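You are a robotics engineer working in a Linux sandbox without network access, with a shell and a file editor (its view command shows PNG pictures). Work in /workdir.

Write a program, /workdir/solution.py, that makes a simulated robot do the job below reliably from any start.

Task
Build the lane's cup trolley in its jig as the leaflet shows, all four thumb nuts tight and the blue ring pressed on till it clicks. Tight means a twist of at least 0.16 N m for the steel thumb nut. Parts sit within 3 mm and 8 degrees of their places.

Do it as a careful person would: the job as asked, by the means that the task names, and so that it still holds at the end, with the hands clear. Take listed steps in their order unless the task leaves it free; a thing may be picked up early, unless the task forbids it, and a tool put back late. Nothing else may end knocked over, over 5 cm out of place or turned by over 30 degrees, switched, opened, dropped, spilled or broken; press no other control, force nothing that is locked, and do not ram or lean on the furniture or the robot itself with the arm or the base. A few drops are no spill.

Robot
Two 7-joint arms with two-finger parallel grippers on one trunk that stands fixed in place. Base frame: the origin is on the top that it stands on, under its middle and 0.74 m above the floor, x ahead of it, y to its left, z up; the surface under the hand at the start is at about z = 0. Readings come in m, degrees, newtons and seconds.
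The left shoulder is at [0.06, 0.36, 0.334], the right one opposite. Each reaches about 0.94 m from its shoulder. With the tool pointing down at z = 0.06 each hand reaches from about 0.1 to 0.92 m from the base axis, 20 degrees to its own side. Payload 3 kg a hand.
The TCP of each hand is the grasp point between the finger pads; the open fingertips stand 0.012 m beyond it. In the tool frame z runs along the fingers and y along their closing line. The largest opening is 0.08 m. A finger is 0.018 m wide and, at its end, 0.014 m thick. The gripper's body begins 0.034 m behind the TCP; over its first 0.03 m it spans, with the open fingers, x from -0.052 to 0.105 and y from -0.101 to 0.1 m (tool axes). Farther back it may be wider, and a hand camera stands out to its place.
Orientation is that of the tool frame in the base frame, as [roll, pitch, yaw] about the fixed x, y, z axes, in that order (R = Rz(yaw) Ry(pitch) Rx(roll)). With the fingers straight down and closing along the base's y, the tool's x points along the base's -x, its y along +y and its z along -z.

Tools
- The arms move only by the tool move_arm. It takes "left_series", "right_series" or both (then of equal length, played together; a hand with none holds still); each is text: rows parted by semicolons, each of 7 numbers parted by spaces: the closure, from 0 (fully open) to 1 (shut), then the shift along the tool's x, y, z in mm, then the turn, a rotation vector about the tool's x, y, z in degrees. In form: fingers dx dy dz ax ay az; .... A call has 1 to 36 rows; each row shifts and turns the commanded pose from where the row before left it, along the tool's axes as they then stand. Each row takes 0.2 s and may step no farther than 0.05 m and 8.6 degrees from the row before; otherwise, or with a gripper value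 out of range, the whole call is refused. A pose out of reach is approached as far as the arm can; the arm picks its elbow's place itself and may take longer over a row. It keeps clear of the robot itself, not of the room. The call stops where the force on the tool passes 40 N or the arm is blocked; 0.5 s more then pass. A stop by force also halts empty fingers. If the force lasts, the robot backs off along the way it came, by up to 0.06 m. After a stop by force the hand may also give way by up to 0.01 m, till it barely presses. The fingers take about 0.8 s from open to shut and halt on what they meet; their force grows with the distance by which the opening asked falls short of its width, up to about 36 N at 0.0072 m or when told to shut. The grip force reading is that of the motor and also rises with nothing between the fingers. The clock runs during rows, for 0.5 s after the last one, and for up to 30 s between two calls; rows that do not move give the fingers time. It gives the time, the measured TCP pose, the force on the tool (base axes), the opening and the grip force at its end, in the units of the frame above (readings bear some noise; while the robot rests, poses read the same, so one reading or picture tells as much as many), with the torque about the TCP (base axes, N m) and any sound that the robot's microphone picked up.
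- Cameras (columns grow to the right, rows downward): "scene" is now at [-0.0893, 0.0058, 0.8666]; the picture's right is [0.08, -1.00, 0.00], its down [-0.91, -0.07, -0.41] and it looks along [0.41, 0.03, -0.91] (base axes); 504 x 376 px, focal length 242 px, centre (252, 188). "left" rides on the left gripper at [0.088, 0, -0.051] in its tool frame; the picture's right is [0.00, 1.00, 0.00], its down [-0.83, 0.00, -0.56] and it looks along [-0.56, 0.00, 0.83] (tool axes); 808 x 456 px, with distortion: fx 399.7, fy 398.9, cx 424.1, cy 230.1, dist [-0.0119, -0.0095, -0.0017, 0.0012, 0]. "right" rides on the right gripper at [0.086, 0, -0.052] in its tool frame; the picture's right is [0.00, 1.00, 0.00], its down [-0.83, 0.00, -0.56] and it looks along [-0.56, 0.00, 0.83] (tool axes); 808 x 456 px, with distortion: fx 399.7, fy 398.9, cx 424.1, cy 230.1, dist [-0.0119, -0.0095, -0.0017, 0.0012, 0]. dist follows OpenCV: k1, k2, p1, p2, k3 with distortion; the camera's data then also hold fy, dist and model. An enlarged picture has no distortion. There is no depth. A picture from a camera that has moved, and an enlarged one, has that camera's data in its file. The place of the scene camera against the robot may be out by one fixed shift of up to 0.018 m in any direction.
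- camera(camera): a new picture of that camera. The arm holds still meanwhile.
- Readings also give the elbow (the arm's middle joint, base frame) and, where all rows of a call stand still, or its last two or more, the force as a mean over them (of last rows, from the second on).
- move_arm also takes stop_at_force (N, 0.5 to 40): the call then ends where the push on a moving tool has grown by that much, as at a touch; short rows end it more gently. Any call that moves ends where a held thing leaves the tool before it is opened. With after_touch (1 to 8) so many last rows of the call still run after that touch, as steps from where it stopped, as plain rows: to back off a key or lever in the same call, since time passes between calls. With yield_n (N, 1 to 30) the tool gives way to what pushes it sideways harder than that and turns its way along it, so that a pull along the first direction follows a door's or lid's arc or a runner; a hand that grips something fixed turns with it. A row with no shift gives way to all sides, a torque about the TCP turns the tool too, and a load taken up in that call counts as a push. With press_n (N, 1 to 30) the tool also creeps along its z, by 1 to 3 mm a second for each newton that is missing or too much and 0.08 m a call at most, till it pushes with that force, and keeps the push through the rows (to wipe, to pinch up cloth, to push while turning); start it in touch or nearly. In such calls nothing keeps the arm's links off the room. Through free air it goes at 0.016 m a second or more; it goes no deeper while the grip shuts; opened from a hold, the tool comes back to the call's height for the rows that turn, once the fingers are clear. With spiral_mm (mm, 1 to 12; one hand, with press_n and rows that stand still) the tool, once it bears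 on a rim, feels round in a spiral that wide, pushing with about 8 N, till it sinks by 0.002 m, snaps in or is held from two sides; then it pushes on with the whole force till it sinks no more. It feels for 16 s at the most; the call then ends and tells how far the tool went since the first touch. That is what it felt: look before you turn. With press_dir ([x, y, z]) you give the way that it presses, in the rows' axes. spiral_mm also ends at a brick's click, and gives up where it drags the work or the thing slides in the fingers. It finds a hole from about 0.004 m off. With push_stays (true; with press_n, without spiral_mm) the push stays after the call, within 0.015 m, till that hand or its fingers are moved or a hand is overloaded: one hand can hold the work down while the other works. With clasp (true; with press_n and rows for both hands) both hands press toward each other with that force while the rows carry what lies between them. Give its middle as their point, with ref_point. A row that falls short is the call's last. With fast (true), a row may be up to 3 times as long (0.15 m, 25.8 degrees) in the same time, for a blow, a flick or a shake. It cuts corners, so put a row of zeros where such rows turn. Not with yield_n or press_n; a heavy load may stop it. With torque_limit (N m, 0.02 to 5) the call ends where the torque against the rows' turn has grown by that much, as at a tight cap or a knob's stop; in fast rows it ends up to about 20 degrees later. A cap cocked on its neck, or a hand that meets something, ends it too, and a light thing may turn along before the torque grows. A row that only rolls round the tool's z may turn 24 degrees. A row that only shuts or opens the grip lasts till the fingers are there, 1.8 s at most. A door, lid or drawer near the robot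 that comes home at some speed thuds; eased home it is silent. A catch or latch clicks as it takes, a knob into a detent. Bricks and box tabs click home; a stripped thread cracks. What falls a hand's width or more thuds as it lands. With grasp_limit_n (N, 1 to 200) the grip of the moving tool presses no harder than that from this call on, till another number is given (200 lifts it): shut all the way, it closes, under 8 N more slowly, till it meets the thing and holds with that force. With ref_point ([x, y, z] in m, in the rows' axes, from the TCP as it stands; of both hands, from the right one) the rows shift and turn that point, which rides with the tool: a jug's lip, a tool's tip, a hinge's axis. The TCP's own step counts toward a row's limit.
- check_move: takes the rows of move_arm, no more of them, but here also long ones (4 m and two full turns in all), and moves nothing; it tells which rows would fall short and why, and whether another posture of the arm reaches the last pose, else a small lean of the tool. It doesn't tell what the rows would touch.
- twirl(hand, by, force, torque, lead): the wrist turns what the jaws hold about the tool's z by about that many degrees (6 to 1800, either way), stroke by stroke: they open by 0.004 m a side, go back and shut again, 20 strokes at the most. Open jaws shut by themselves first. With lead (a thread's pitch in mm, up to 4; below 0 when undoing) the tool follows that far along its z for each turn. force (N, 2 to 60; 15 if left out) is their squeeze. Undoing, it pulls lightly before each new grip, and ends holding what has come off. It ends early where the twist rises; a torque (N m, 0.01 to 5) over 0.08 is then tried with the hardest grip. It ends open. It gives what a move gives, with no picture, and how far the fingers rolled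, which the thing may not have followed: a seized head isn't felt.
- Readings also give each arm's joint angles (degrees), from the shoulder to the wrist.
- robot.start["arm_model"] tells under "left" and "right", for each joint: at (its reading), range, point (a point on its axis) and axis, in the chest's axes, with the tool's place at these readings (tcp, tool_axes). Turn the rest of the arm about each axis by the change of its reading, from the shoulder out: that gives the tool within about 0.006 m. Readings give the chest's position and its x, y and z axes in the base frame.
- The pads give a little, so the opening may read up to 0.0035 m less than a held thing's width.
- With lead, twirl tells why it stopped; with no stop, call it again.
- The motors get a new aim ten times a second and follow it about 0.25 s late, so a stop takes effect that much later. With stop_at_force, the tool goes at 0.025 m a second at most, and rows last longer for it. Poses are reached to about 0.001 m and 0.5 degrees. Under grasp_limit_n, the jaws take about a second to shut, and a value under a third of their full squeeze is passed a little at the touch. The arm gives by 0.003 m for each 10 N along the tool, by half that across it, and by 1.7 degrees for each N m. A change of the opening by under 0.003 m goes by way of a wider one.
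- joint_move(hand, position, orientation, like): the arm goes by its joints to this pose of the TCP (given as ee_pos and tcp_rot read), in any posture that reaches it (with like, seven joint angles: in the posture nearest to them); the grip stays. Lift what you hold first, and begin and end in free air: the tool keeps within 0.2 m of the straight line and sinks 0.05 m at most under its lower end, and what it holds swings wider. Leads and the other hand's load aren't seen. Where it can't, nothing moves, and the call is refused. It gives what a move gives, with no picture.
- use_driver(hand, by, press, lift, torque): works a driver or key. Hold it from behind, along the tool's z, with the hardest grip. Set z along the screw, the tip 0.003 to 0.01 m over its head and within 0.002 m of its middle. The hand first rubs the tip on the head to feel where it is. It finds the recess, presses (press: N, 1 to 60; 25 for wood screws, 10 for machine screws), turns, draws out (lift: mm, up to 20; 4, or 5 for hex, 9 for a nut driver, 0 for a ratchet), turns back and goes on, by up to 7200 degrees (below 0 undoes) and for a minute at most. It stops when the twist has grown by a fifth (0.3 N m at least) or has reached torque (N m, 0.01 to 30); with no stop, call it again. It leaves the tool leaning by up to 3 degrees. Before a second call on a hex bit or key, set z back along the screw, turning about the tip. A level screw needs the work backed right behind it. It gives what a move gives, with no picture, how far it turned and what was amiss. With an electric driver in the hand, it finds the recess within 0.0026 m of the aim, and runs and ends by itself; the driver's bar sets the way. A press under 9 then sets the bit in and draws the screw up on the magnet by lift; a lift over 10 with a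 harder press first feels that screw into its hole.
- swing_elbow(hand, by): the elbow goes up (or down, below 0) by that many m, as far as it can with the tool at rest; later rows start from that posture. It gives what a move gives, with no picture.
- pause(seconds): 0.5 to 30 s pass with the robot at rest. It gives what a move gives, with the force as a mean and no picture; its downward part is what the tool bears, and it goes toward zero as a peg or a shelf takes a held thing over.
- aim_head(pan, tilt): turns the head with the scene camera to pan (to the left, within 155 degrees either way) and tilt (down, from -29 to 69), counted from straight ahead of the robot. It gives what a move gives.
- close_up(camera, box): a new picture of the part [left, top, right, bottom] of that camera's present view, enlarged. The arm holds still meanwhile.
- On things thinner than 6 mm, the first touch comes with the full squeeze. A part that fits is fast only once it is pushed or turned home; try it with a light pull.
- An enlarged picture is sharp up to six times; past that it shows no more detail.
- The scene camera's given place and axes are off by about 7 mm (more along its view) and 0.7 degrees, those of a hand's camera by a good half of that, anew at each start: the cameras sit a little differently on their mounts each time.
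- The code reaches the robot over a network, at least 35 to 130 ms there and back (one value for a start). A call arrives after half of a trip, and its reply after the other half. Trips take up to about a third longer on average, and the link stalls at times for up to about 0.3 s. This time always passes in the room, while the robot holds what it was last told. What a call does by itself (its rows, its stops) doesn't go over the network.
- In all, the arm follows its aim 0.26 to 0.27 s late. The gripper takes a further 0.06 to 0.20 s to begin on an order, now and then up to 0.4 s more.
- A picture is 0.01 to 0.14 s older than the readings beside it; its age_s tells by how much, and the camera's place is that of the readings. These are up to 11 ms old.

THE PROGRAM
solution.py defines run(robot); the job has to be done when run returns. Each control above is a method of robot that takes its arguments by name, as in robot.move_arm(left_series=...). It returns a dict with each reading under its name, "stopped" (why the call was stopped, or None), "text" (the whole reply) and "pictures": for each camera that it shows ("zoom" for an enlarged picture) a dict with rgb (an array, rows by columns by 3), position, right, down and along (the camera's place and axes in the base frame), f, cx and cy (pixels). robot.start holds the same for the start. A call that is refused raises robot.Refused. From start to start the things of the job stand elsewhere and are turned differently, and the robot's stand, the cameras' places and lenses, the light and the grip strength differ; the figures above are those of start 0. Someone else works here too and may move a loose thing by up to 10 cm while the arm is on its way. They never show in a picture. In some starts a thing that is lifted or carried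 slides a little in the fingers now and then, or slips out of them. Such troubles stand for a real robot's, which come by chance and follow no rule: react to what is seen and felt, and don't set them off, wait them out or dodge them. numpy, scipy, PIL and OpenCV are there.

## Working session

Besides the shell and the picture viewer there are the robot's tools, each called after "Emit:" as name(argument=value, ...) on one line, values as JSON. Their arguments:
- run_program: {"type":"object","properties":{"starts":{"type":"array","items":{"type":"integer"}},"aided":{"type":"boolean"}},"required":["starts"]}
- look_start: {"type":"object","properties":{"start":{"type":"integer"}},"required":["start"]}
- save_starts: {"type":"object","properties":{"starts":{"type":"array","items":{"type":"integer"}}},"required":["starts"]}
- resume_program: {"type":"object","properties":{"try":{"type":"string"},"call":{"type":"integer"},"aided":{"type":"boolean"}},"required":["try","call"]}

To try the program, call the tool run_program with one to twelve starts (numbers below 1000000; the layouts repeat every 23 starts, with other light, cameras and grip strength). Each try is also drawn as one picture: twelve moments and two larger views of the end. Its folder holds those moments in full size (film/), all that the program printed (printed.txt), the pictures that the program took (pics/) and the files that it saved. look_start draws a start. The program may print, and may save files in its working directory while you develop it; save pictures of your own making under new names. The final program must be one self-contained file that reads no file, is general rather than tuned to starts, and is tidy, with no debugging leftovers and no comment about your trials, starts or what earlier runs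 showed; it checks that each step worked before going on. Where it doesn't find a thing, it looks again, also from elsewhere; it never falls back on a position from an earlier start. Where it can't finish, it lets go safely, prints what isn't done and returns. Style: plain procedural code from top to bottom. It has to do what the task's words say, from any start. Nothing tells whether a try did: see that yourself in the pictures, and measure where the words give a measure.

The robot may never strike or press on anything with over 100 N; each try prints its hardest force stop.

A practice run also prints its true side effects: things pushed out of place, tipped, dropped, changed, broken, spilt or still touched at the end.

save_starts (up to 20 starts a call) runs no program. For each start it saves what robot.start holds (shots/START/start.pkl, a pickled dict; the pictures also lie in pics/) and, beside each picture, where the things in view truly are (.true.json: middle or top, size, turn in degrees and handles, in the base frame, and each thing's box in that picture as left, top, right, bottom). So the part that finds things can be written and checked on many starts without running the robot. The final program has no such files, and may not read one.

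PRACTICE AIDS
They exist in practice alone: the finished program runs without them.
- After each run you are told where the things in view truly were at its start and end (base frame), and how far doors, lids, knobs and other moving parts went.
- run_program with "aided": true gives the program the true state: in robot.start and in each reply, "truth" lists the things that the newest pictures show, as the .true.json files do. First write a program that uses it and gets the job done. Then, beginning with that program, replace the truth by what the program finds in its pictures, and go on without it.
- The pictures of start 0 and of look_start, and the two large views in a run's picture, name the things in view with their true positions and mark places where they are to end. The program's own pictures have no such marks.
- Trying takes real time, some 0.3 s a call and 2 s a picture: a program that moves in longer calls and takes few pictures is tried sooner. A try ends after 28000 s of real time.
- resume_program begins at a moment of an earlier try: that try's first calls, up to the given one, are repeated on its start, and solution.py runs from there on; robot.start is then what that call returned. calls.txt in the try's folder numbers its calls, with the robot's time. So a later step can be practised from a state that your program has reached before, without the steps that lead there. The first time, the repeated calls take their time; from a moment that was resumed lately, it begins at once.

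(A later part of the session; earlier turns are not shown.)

View /tmp/sheet0.png

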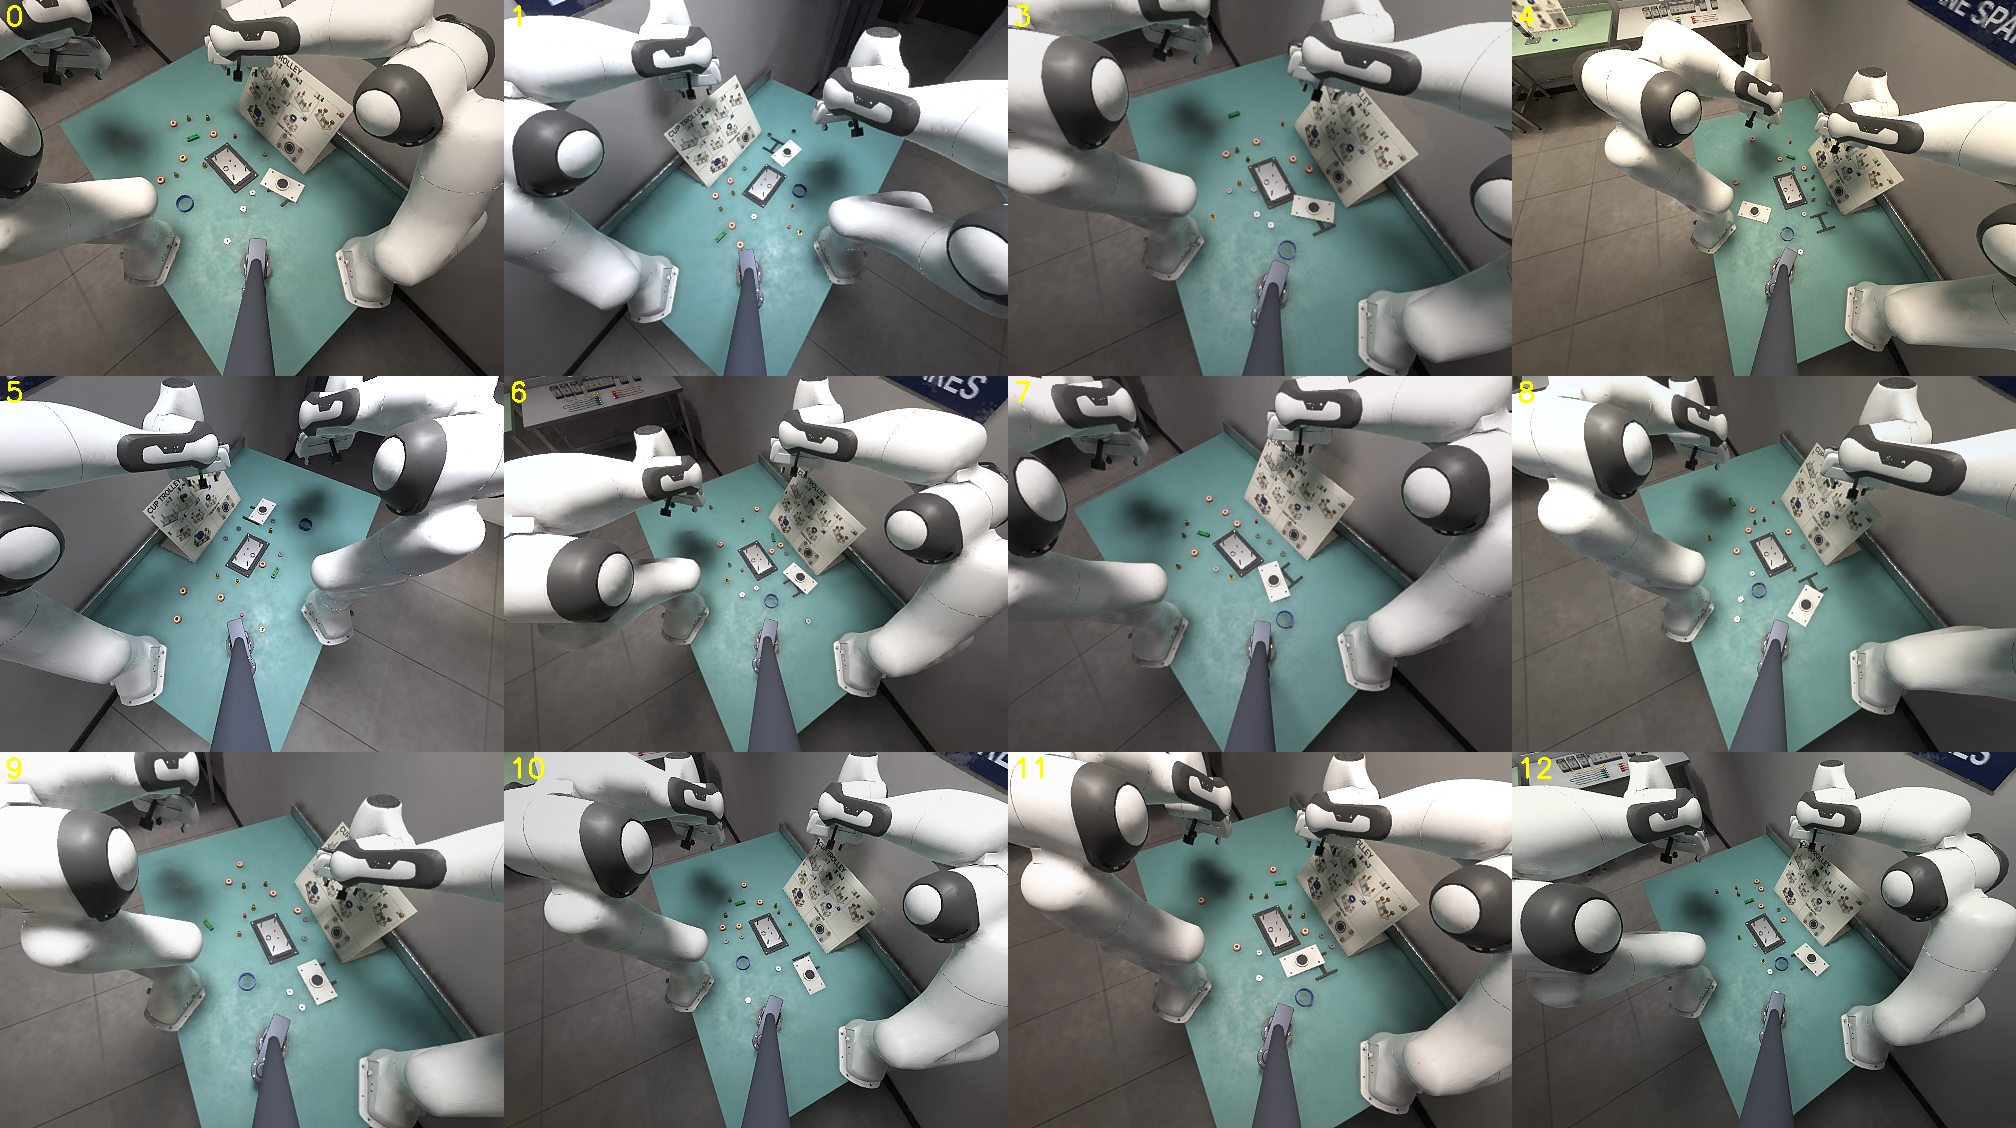

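View /tmp/sheet1.png

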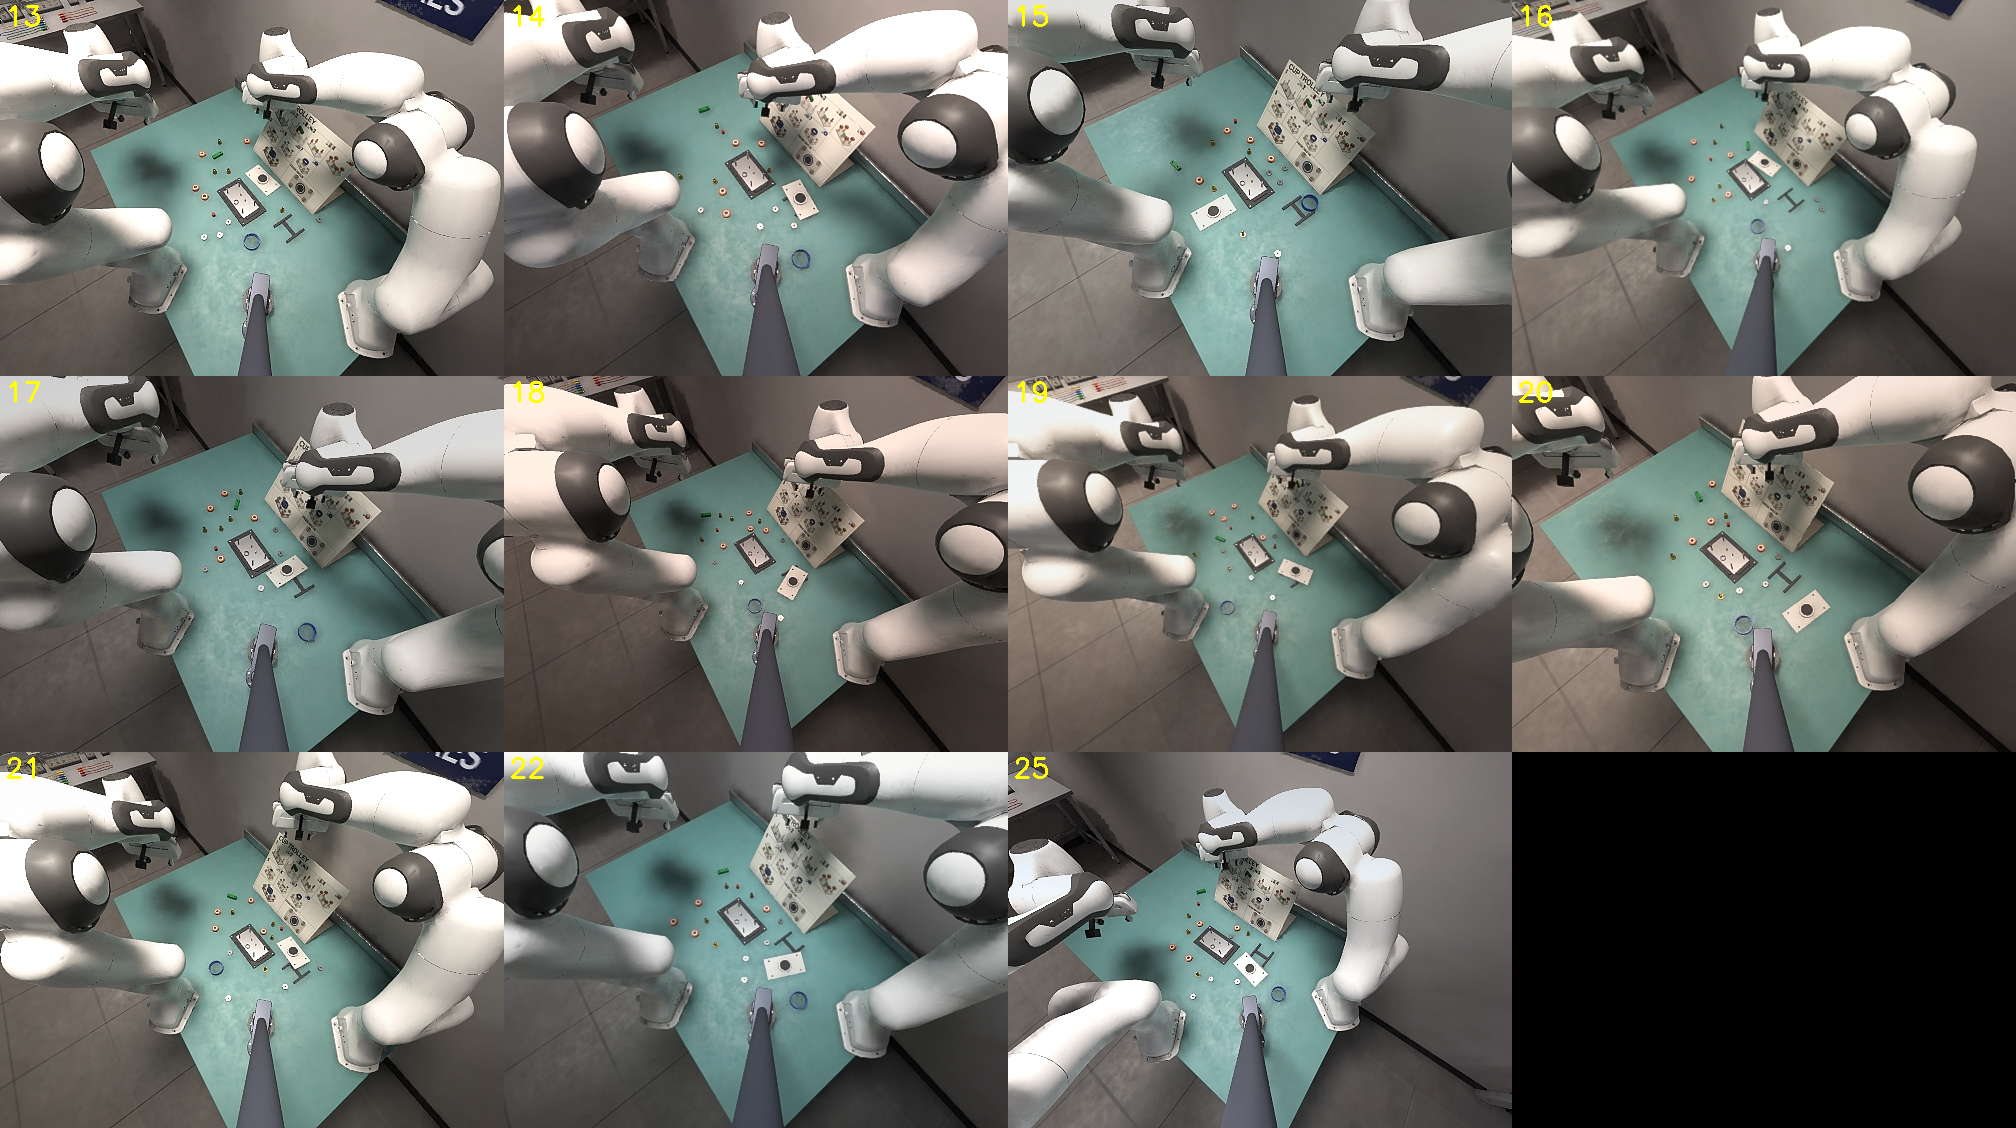

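```bash
cd /workdir; cat > solution.py <<'E'
import numpy as np, cv2
from scipy.spatial.transform import Rotation as Rot
def pose(r,h):
    return np.array(r[h+'_ee_pos']), Rot.from_euler('xyz',r[h+'_tcp_rot'],degrees=True).as_matrix()
def rows_to(p,R,p2,R2,g):
    rv=Rot.from_matrix(R.T@R2).as_rotvec(degrees=True)
    n=int(max(1,np.ceil(np.linalg.norm(p2-p)/0.045),np.ceil(np.linalg.norm(rv)/8)))
    out=[]
    for i in range(n):
        d=R.T@(p2-p)/n*1000
        out.append('%.3f %.3f %.3f %.3f %.3f %.3f %.3f'%(g,*d,*(rv/n)))
        R=R@Rot.from_rotvec(rv/n,degrees=True).as_matrix()
    return ';'.join(out)
def down(yaw): return Rot.from_euler('xyz',[180,0,180+yaw],degrees=True).as_matrix()
def run(robot):
    r=robot.start
    p,R=pose(r,'right')
    r=robot.move_arm(right_series=rows_to(p,R,p+[0,0,0.15],R,0))
    print(r['text'], list(r['pictures']))
    p,R=pose(r,'right')
    r=robot.move_arm(right_series=rows_to(p,R,np.array([0.35,-0.5,0.42]),R,0))
    print(r['text'])
    r=robot.aim_head(pan=-8,tilt=50)
    print(r['text'], list(r['pictures']))
    r=robot.camera(camera='scene')
    print(r['text'])
    for b in [[190,120,320,260],[190,120,270,190],[240,120,320,190],[190,180,270,260],[240,180,320,260]]:
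        r=robot.close_up(camera='scene',box=b)
        print(r['text'],{a:(b if a!='rgb' else b.shape) for a,b in r['pictures']['zoom'].items()})
    p,R=pose(r,'left')
    R2=down(-135+90)@Rot.from_euler('y',-15,degrees=True).as_matrix()
    r=robot.move_arm(left_series=rows_to(p,R,np.array([0.40,0.10,0.33]),down(-45),0))
    print(r['text'])
    r=robot.camera(camera='left')
    for b in [[0,0,808,456],[100,0,450,230],[400,0,750,230],[100,200,450,430],[400,200,750,430]]:
        r=robot.close_up(camera='left',box=b)
        print(r['text'],{a:(b if a!='rgb' else b.shape) for a,b in r['pictures']['zoom'].items()})
E
```

```text
(no output)
```

Emit:
run_program(starts=[0], aided=true)

```text
start 0: the program crashed; ended at 6 s after 9 calls; force stops 1, the hardest at 40 N; side effects: none; picture: runs/003_start0/film.png
truly, at the start (base frame, m): brass bush middle [0.585, 0.338, 0.013], turned -147.0 degrees; guide wheel middle [0.514, 0.218, 0.007], turned 15.0 degrees; guide wheel middle [0.286, 0.39, 0.007], turned -33.0 degrees; brass bush middle [0.595, 0.255, 0.013], turned -30.0 degrees; guide wheel middle [0.389, 0.324, 0.007], turned -100.0 degrees; guide wheel middle [0.555, 0.398, 0.007], turned -110.0 degrees; belt clamp middle [0.489, 0.301, 0.008], turned 120.0 degrees; sensor tag middle [0.509, 0.127, 0.01], turned -87.0 degrees; trolley deck middle [0.303, -0.076, 0.018], turned -115.0 degrees; steel thumb nut middle [0.075, 0.105, 0.007], turned -80.0 degrees; steel thumb nut middle [0.196, 0.062, 0.007], turned 2.0 degrees; steel thumb nut middle [0.262, 0.033, 0.007], turned -58.0 degrees; cup ring middle [0.198, 0.277, 0.011], turned 103.0 degrees; leaflet middle [0.572, -0.077, 0.133], turned -135.0 degrees; trolley chassis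 middle [0.368, 0.127, 0.034], turned -135.0 degrees
truly, at the end (base frame, m): brass bush middle [0.585, 0.338, 0.013], turned -147.0 degrees; guide wheel middle [0.514, 0.218, 0.007], turned 15.0 degrees; guide wheel middle [0.286, 0.39, 0.007], turned -33.0 degrees; brass bush middle [0.595, 0.255, 0.013], turned -30.0 degrees; guide wheel middle [0.389, 0.324, 0.007], turned -100.0 degrees; brass bush middle [0.312, 0.334, 0.013], turned 52.0 degrees; guide wheel middle [0.555, 0.398, 0.007], turned -110.0 degrees; belt clamp middle [0.489, 0.301, 0.008], turned 120.0 degrees; sensor tag middle [0.509, 0.127, 0.01], turned -87.0 degrees; trolley deck middle [0.303, -0.076, 0.018], turned -115.0 degrees; steel thumb nut middle [0.075, 0.105, 0.007], turned -80.0 degrees; steel thumb nut middle [0.196, 0.062, 0.007], turned 2.0 degrees; steel thumb nut middle [0.436, -0.002, 0.007], turned -12.0 degrees; steel thumb nut middle [0.262, 0.033, 0.007], turned -58.0 degrees; cup ring middle [0.198, 0.277, 0.011], turned 103.0 degrees; leaflet middle [0.572, -0.077, 0.133], turned -135.0 degrees
5, 0.421]
right_tcp_rot: [179.6, 0.0, -179.9]
right_force: [0.0, -0.2, -0.4]
right_torque: [0.04, -0.02, -0.01]
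right_grip_width: 0.0797
right_grasp_force: 0.0
right_joint angles: [21.9, -36.7, -11.4, 139.4, -6.6, 76.7, 14.0]
right_elbow: [-0.0481, -0.422, 0.6373]
chest position: [0.0, -0.0, 0.3338]
chest axes: [[1.0, 0.0, 0.0], [0.0, 1.0, 0.0], [0.0, 0.0, 1.0]]
head pan, tilt: [-8.0, 49.9]
stops so far: 1, the hardest at 40 N []
taken
2.69 times; it has an f, cx and cy of its own {'position': array([-0.067 , -0.0131,  0.8892]), 'right': array([-0.14  , -0.9901,  0.    ]), 'down': array([-0.7576,  0.1071, -0.6438]), 'along': array([ 0.6375, -0.0902, -0.7652]), 'f': 650.0, 'cx': 243.9, 'cy': 182.6, 'age_s': 0.039, 'rgb': (376, 504, 3)}
5.37 times; it has an f, cx and cy of its own {'position': array([-0.067 , -0.0131,  0.8892]), 'right': array([-0.14  , -0.9901,  0.    ]), 'down': array([-0.7576,  0.1072, -0.6439]), 'along': array([ 0.6375, -0.0902, -0.7651]), 'f': 1300.1, 'cx': 370.2, 'cy': 365.3, 'age_s': 0.054, 'rgb': (376, 504, 3)}
5.37 times; it has an f, cx and cy of its own {'position': array([-0.067 , -0.0131,  0.8892]), 'right': array([-0.1401, -0.9901,  0.    ]), 'down': array([-0.7576,  0.1072, -0.6439]), 'along': array([ 0.6375, -0.0902, -0.7651]), 'f': 1300.1, 'cx': 101.6, 'cy': 365.3, 'age_s': 0.037, 'rgb': (376, 504, 3)}
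4.70 times; it has an f, cx and cy of its own {'position': array([-0.067 , -0.0131,  0.8892]), 'right': array([-0.1401, -0.9901,  0.    ]), 'down': array([-0.7576,  0.1072, -0.6439]), 'along': array([ 0.6375, -0.0902, -0.7651]), 'f': 1137.6, 'cx': 355.4, 'cy': 37.6, 'age_s': 0.031, 'rgb': (376, 504, 3)}
4.70 times; it has an f, cx and cy of its own {'position': array([-0.067 , -0.0131,  0.8892]), 'right': array([-0.1401, -0.9901,  0.    ]), 'down': array([-0.7576,  0.1072, -0.6439]), 'along': array([ 0.6375, -0.0902, -0.7651]), 'f': 1137.6, 'cx': 120.4, 'cy': 37.6, 'age_s': 0.048, 'rgb': (376, 504, 3)}
Traceback (most recent call last):
  File "solution.py", line 30, in run
    p,R=pose(r,'left')
        ~~~~^^^^^^^^^^
  File "solution.py", line 4, in pose
    return np.array(r[h+'_ee_pos']), Rot.from_euler('xyz',r[h+'_tcp_rot'],degrees=True).as_matrix()
                    ~^^^^^^^^^^^^^
KeyError: 'left_ee_pos'
```

View /workdir/runs/003_start0/film.png

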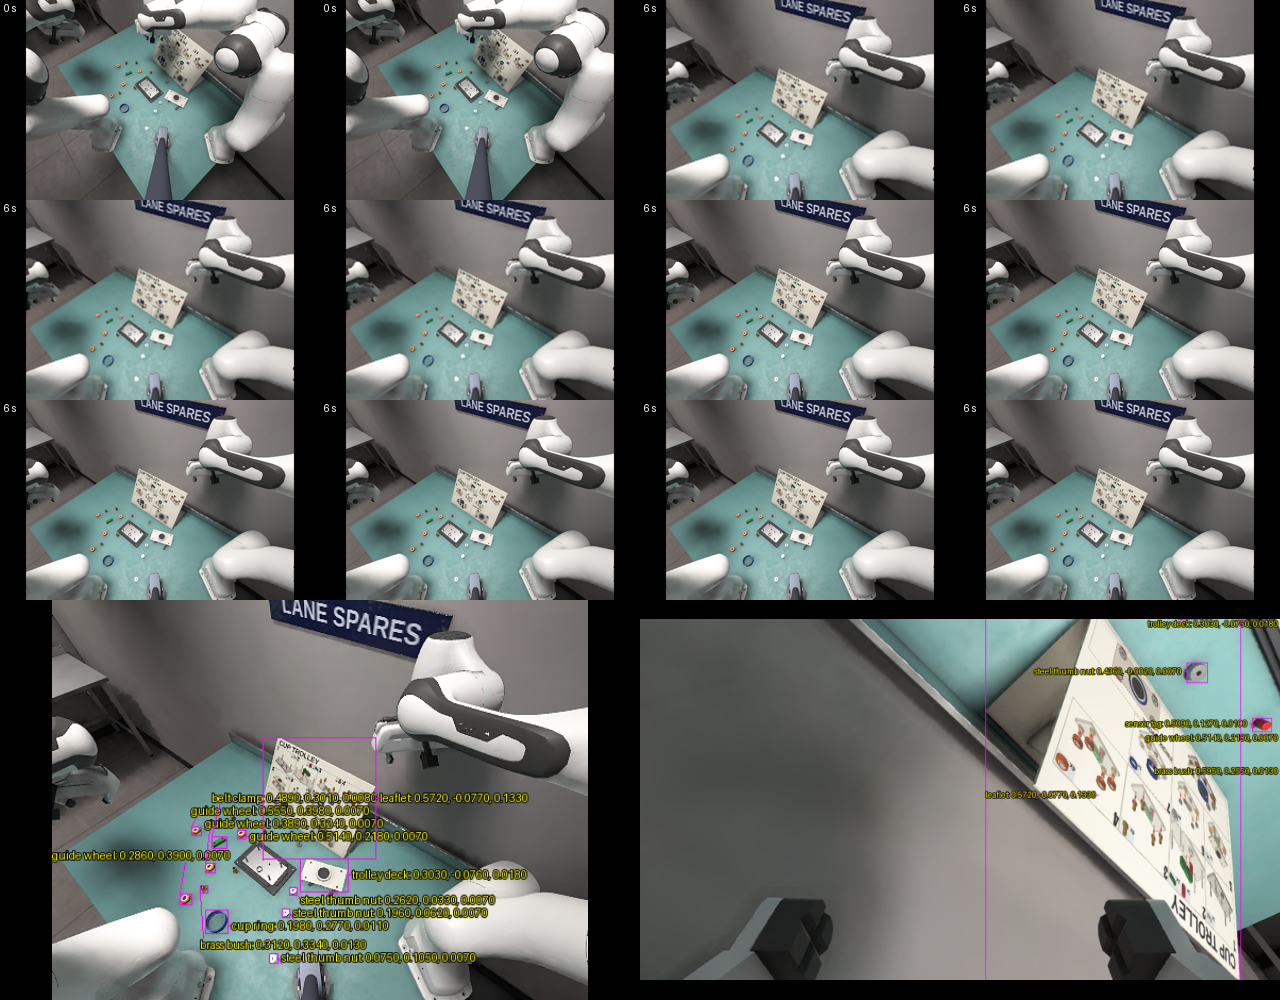

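```bash
cd /workdir; python3 -c "
import cv2,numpy as np
d='runs/003_start0/pics/'
a=[cv2.imread(d+'%03d_zoom.png'%i) for i in (7,8,9,10)]
cv2.imwrite('/tmp/a.png',np.vstack([np.hstack(a[:2]),np.hstack(a[2:])]))"
```

```text
(no output)
```

View /tmp/a.png

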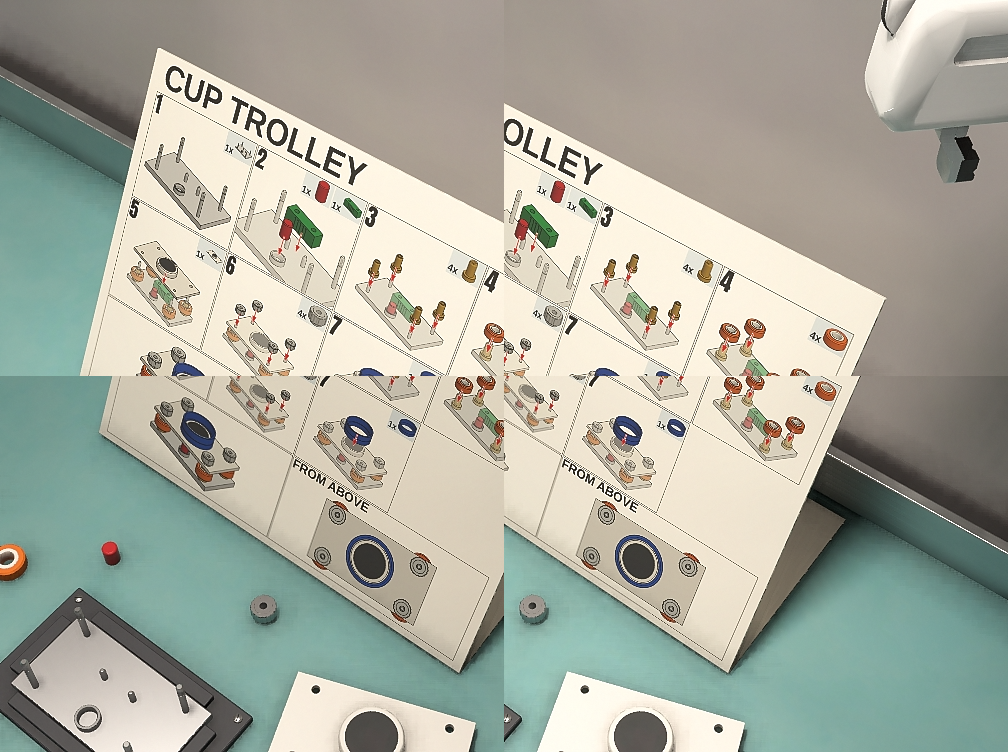

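```bash
cd /workdir; mkdir -p dev; cat > dev/base.py <<'E'
import numpy as np, cv2, json, pickle
from scipy.spatial.transform import Rotation as Rot
def pose(r,h):
    return np.array(r[h+'_ee_pos']), Rot.from_euler('xyz',r[h+'_tcp_rot'],degrees=True).as_matrix()
def rows_to(p,R,p2,R2,g,step=0.045):
    rv=Rot.from_matrix(R.T@R2).as_rotvec(degrees=True)
    n=int(max(1,np.ceil(np.linalg.norm(p2-p)/step),np.ceil(np.linalg.norm(rv)/8)))
    out=[]
    for i in range(n):
        d=R.T@(p2-p)/n*1000
        out.append('%.3f %.3f %.3f %.3f %.3f %.3f %.3f'%(g,*d,*(rv/n)))
        R=R@Rot.from_rotvec(rv/n,degrees=True).as_matrix()
    return ';'.join(out)
def down(yaw): return Rot.from_euler('xyz',[180,0,180+yaw],degrees=True).as_matrix()
S={}
def go(robot,h,p2,yaw,g=0,step=0.045,**k):
    p,R=pose(S['r'],h)
    r=robot.move_arm(**{h+'_series':rows_to(p,R,np.array(p2,float),down(yaw) if np.isscalar(yaw) else yaw,g,step)},**k)
    S['r']=r
    print(h,np.round(p2,4),'->',r[h+'_ee_pos'],r[h+'_tcp_rot'],r[h+'_force'],r[h+'_grip_width'],r[h+'_joint angles'],r['stopped'])
    return r
def proj(pic,P):
    d=np.array(P)-pic['position']; z=d@pic['along']
    return np.array([pic['cx']+pic['f']*(d@pic['right'])/z, pic['cy']+pic['f']*(d@pic['down'])/z])
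def zoom(robot,h,pic,P,w):
    c=proj(pic,P); H,W=pic['rgb'].shape[:2]; hh=w*H/W
    x=np.clip(c[0]-w/2,0,W-w); y=np.clip(c[1]-hh/2,0,H-hh)
    return robot.close_up(camera=h,box=[int(x),int(y),int(x+w),int(y+hh)])['pictures']['zoom']
E
cat dev/base.py > solution.py; cat >> solution.py <<'E'
def run(robot):
    S['r']=robot.start
    go(robot,'right',[0.57,0.09,0.43],0)
    go(robot,'right',[0.30,-0.25,0.43],0)
    go(robot,'left',[0.48,0.02,0.34],-45)
    pic=robot.camera(camera='left')['pictures']['left']
    c=np.array([0.572,-0.077,0.133]); u=np.array([-.7071,-.7071,0]); up=np.array([.7071*.45,-.7071*.45,.89])
    n=np.array([-.7071*.89,.7071*.89,.45])
    for a,b in [(-0.05,0.07),(0.05,0.07),(0.15,0.07),(-0.15,-0.01),(-0.05,-0.01),(0.05,-0.01),(-0.1,-0.1),(0.1,-0.1)]:
        zoom(robot,'left',pic,c+a*u+b*up+n*0.03,220)
    go(robot,'left',[0.40,0.127,0.16],0)
    pic=robot.camera(camera='left')['pictures']['left']
    zoom(robot,'left',pic,[0.368,0.127,0.02],500)
    go(robot,'left',[0.45,0.27,0.12],0)
    pic=robot.camera(camera='left')['pictures']['left']
    zoom(robot,'left',pic,[0.489,0.301,0.008],200)
    zoom(robot,'left',pic,[0.514,0.218,0.008],140)
    zoom(robot,'left',pic,[0.595,0.255,0.013],140)
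    go(robot,'left',[0.30,0.0,0.14],-45)
    pic=robot.camera(camera='left')['pictures']['left']
    zoom(robot,'left',pic,[0.303,-0.076,0.018],400)
    zoom(robot,'left',pic,[0.262,0.033,0.007],140)
    go(robot,'left',[0.30,0.2,0.14],0)
    go(robot,'left',[0.23,0.26,0.14],0)
    pic=robot.camera(camera='left')['pictures']['left']
    zoom(robot,'left',pic,[0.198,0.277,0.011],300)
E
```

```text
(no output)
```

Emit:
run_program(starts=[0])

```text
start 0: the program ran to its end; ended at 19 s after 28 calls; force stops 0; side effects: none; picture: runs/004_start0/film.png
truly, at the start (base frame, m): brass bush middle [0.585, 0.338, 0.013], turned -147.0 degrees; guide wheel middle [0.514, 0.218, 0.007], turned 15.0 degrees; guide wheel middle [0.286, 0.39, 0.007], turned -33.0 degrees; brass bush middle [0.595, 0.255, 0.013], turned -30.0 degrees; guide wheel middle [0.389, 0.324, 0.007], turned -100.0 degrees; guide wheel middle [0.555, 0.398, 0.007], turned -110.0 degrees; belt clamp middle [0.489, 0.301, 0.008], turned 120.0 degrees; sensor tag middle [0.509, 0.127, 0.01], turned -87.0 degrees; trolley deck middle [0.303, -0.076, 0.018], turned -115.0 degrees; steel thumb nut middle [0.075, 0.105, 0.007], turned -80.0 degrees; steel thumb nut middle [0.196, 0.062, 0.007], turned 2.0 degrees; steel thumb nut middle [0.262, 0.033, 0.007], turned -58.0 degrees; cup ring middle [0.198, 0.277, 0.011], turned 103.0 degrees; leaflet middle [0.572, -0.077, 0.133], turned -135.0 degrees; trolley chassis middle [0.368, 0.127, 0.034], turned -135.0 degrees
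truly, at the end (base frame, m): brass bush middle [0.585, 0.338, 0.013], turned -147.0 degrees; guide wheel middle [0.514, 0.218, 0.007], turned 15.0 degrees; brass bush middle [0.363, 0.232, 0.013], turned -42.0 degrees; guide wheel middle [0.286, 0.39, 0.007], turned -33.0 degrees; brass bush middle [0.595, 0.255, 0.013], turned -30.0 degrees; guide wheel middle [0.389, 0.324, 0.007], turned -100.0 degrees; brass bush middle [0.312, 0.334, 0.013], turned 52.0 degrees; guide wheel middle [0.555, 0.398, 0.007], turned -110.0 degrees; belt clamp middle [0.489, 0.301, 0.008], turned 120.0 degrees; sensor tag middle [0.509, 0.127, 0.01], turned -87.0 degrees; trolley deck middle [0.303, -0.076, 0.018], turned -115.0 degrees; steel thumb nut middle [0.196, 0.062, 0.007], turned 2.0 degrees; steel thumb nut middle [0.436, -0.002, 0.007], turned -12.0 degrees; steel thumb nut middle [0.262, 0.033, 0.007], turned -58.0 degrees; cup ring middle [0.198, 0.277, 0.011], turned 103.0 degrees; trolley chassis middle [0.368, 0.127, 0.034], turned -135.0 degrees
right [0.57 0.09 0.43] -> [0.5702, 0.0891, 0.4297] [180.0, 0.0, -180.0] [0.2, -0.1, -0.9] 0.0797 [37.7, 23.5, 4.9, 72.0, -2.0, 84.5, 42.4] None
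right [ 0.3  -0.25  0.43] -> [0.2997, -0.2476, 0.4282] [179.8, 0.1, 180.0] [-0.3, -0.9, -0.6] 0.0797 [30.3, -55.4, -3.5, 149.6, -2.8, 85.6, 28.5] None
left [0.48 0.02 0.34] -> [0.4802, 0.021, 0.3395] [-179.8, 0.0, 134.9] [-0.5, -0.6, -0.4] 0.0801 [7.2, -1.9, 31.4, 119.3, 1.3, 62.4, -7.2] None
left [0.4   0.127 0.16 ] -> [0.3998, 0.1264, 0.1598] [179.8, -0.1, -179.9] [-0.1, -0.8, 0.5] 0.0801 [3.8, -5.1, 31.5, 153.7, 4.9, 31.0, 31.2] None
left [0.45 0.27 0.12] -> [0.4489, 0.271, 0.1223] [-180.0, 0.2, 179.9] [-0.5, -0.5, 0.9] 0.0801 [-6.5, 0.2, 19.4, 156.7, -0.4, 22.9, 13.1] None
left [0.3  0.   0.14] -> [0.3014, -0.0016, 0.1385] [-180.0, 0.1, 135.2] [0.9, -0.9, -0.2] 0.0801 [16.2, 2.9, 39.5, 150.0, -4.0, 27.7, 14.4] None
left [0.3  0.2  0.14] -> [0.3026, 0.2006, 0.1394] [179.9, 0.0, 179.9] [0.2, 0.4, 0.7] 0.0801 [-0.4, -26.0, 45.7, 173.7, 37.8, 30.8, 8.4] None
left [0.23 0.26 0.14] -> [0.279, 0.2213, 0.1391] [-180.0, 0.1, 179.9] [0.3, 0.1, 0.4] 0.0801 [-23.9, -92.0, 87.2, 173.8, 87.4, 92.3, -17.8] None
```

```bash
cd /workdir; ls runs/004_start0/pics/*.png | xargs -n1 basename | tr '\n' ' '; cat > dev/sheet.py <<'E'
import cv2,numpy as np,sys
def sheet(files,cols,out,scale=1.0):
    a=[cv2.imread(f) if isinstance(f,str) else f for f in files]
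    H=max(x.shape[0] for x in a); W=max(x.shape[1] for x in a)
    a=[cv2.copyMakeBorder(x,0,H-x.shape[0],0,W-x.shape[1],0) for x in a]
    while len(a)%cols: a.append(np.zeros_like(a[0]))
    im=np.vstack([np.hstack(a[i:i+cols]) for i in range(0,len(a),cols)])
    if scale!=1: im=cv2.resize(im,None,fx=scale,fy=scale,interpolation=cv2.INTER_AREA)
    cv2.imwrite(out,im)
if __name__=='__main__':
    sheet(sys.argv[4:],int(sys.argv[2]),sys.argv[1],float(sys.argv[3]))
E
python3 -c "
import sys;sys.path.insert(0,'dev')
from sheet import *
d='runs/004_start0/pics/'
import glob
f=sorted(glob.glob(d+'*zoom.png'))
sheet([cv2.imread(x)[::-1,::-1] for x in f[:8]],2,'/tmp/a.png',0.9)
sheet(f[8:]+[sorted(glob.glob(d+'*left.png'))[2]],2,'/tmp/b.png',0.9)
"
```

```text
000_left.png 000_right.png 000_scene.png 005_left.png 006_zoom.png 007_zoom.png 008_zoom.png 009_zoom.png 010_zoom.png 011_zoom.png 012_zoom.png 013_zoom.png 015_left.png 016_zoom.png 018_left.png 019_zoom.png 020_zoom.png 021_zoom.png 024_left.png 025_zoom.png 026_zoom.png 029_left.png 030_zoom.png 
```

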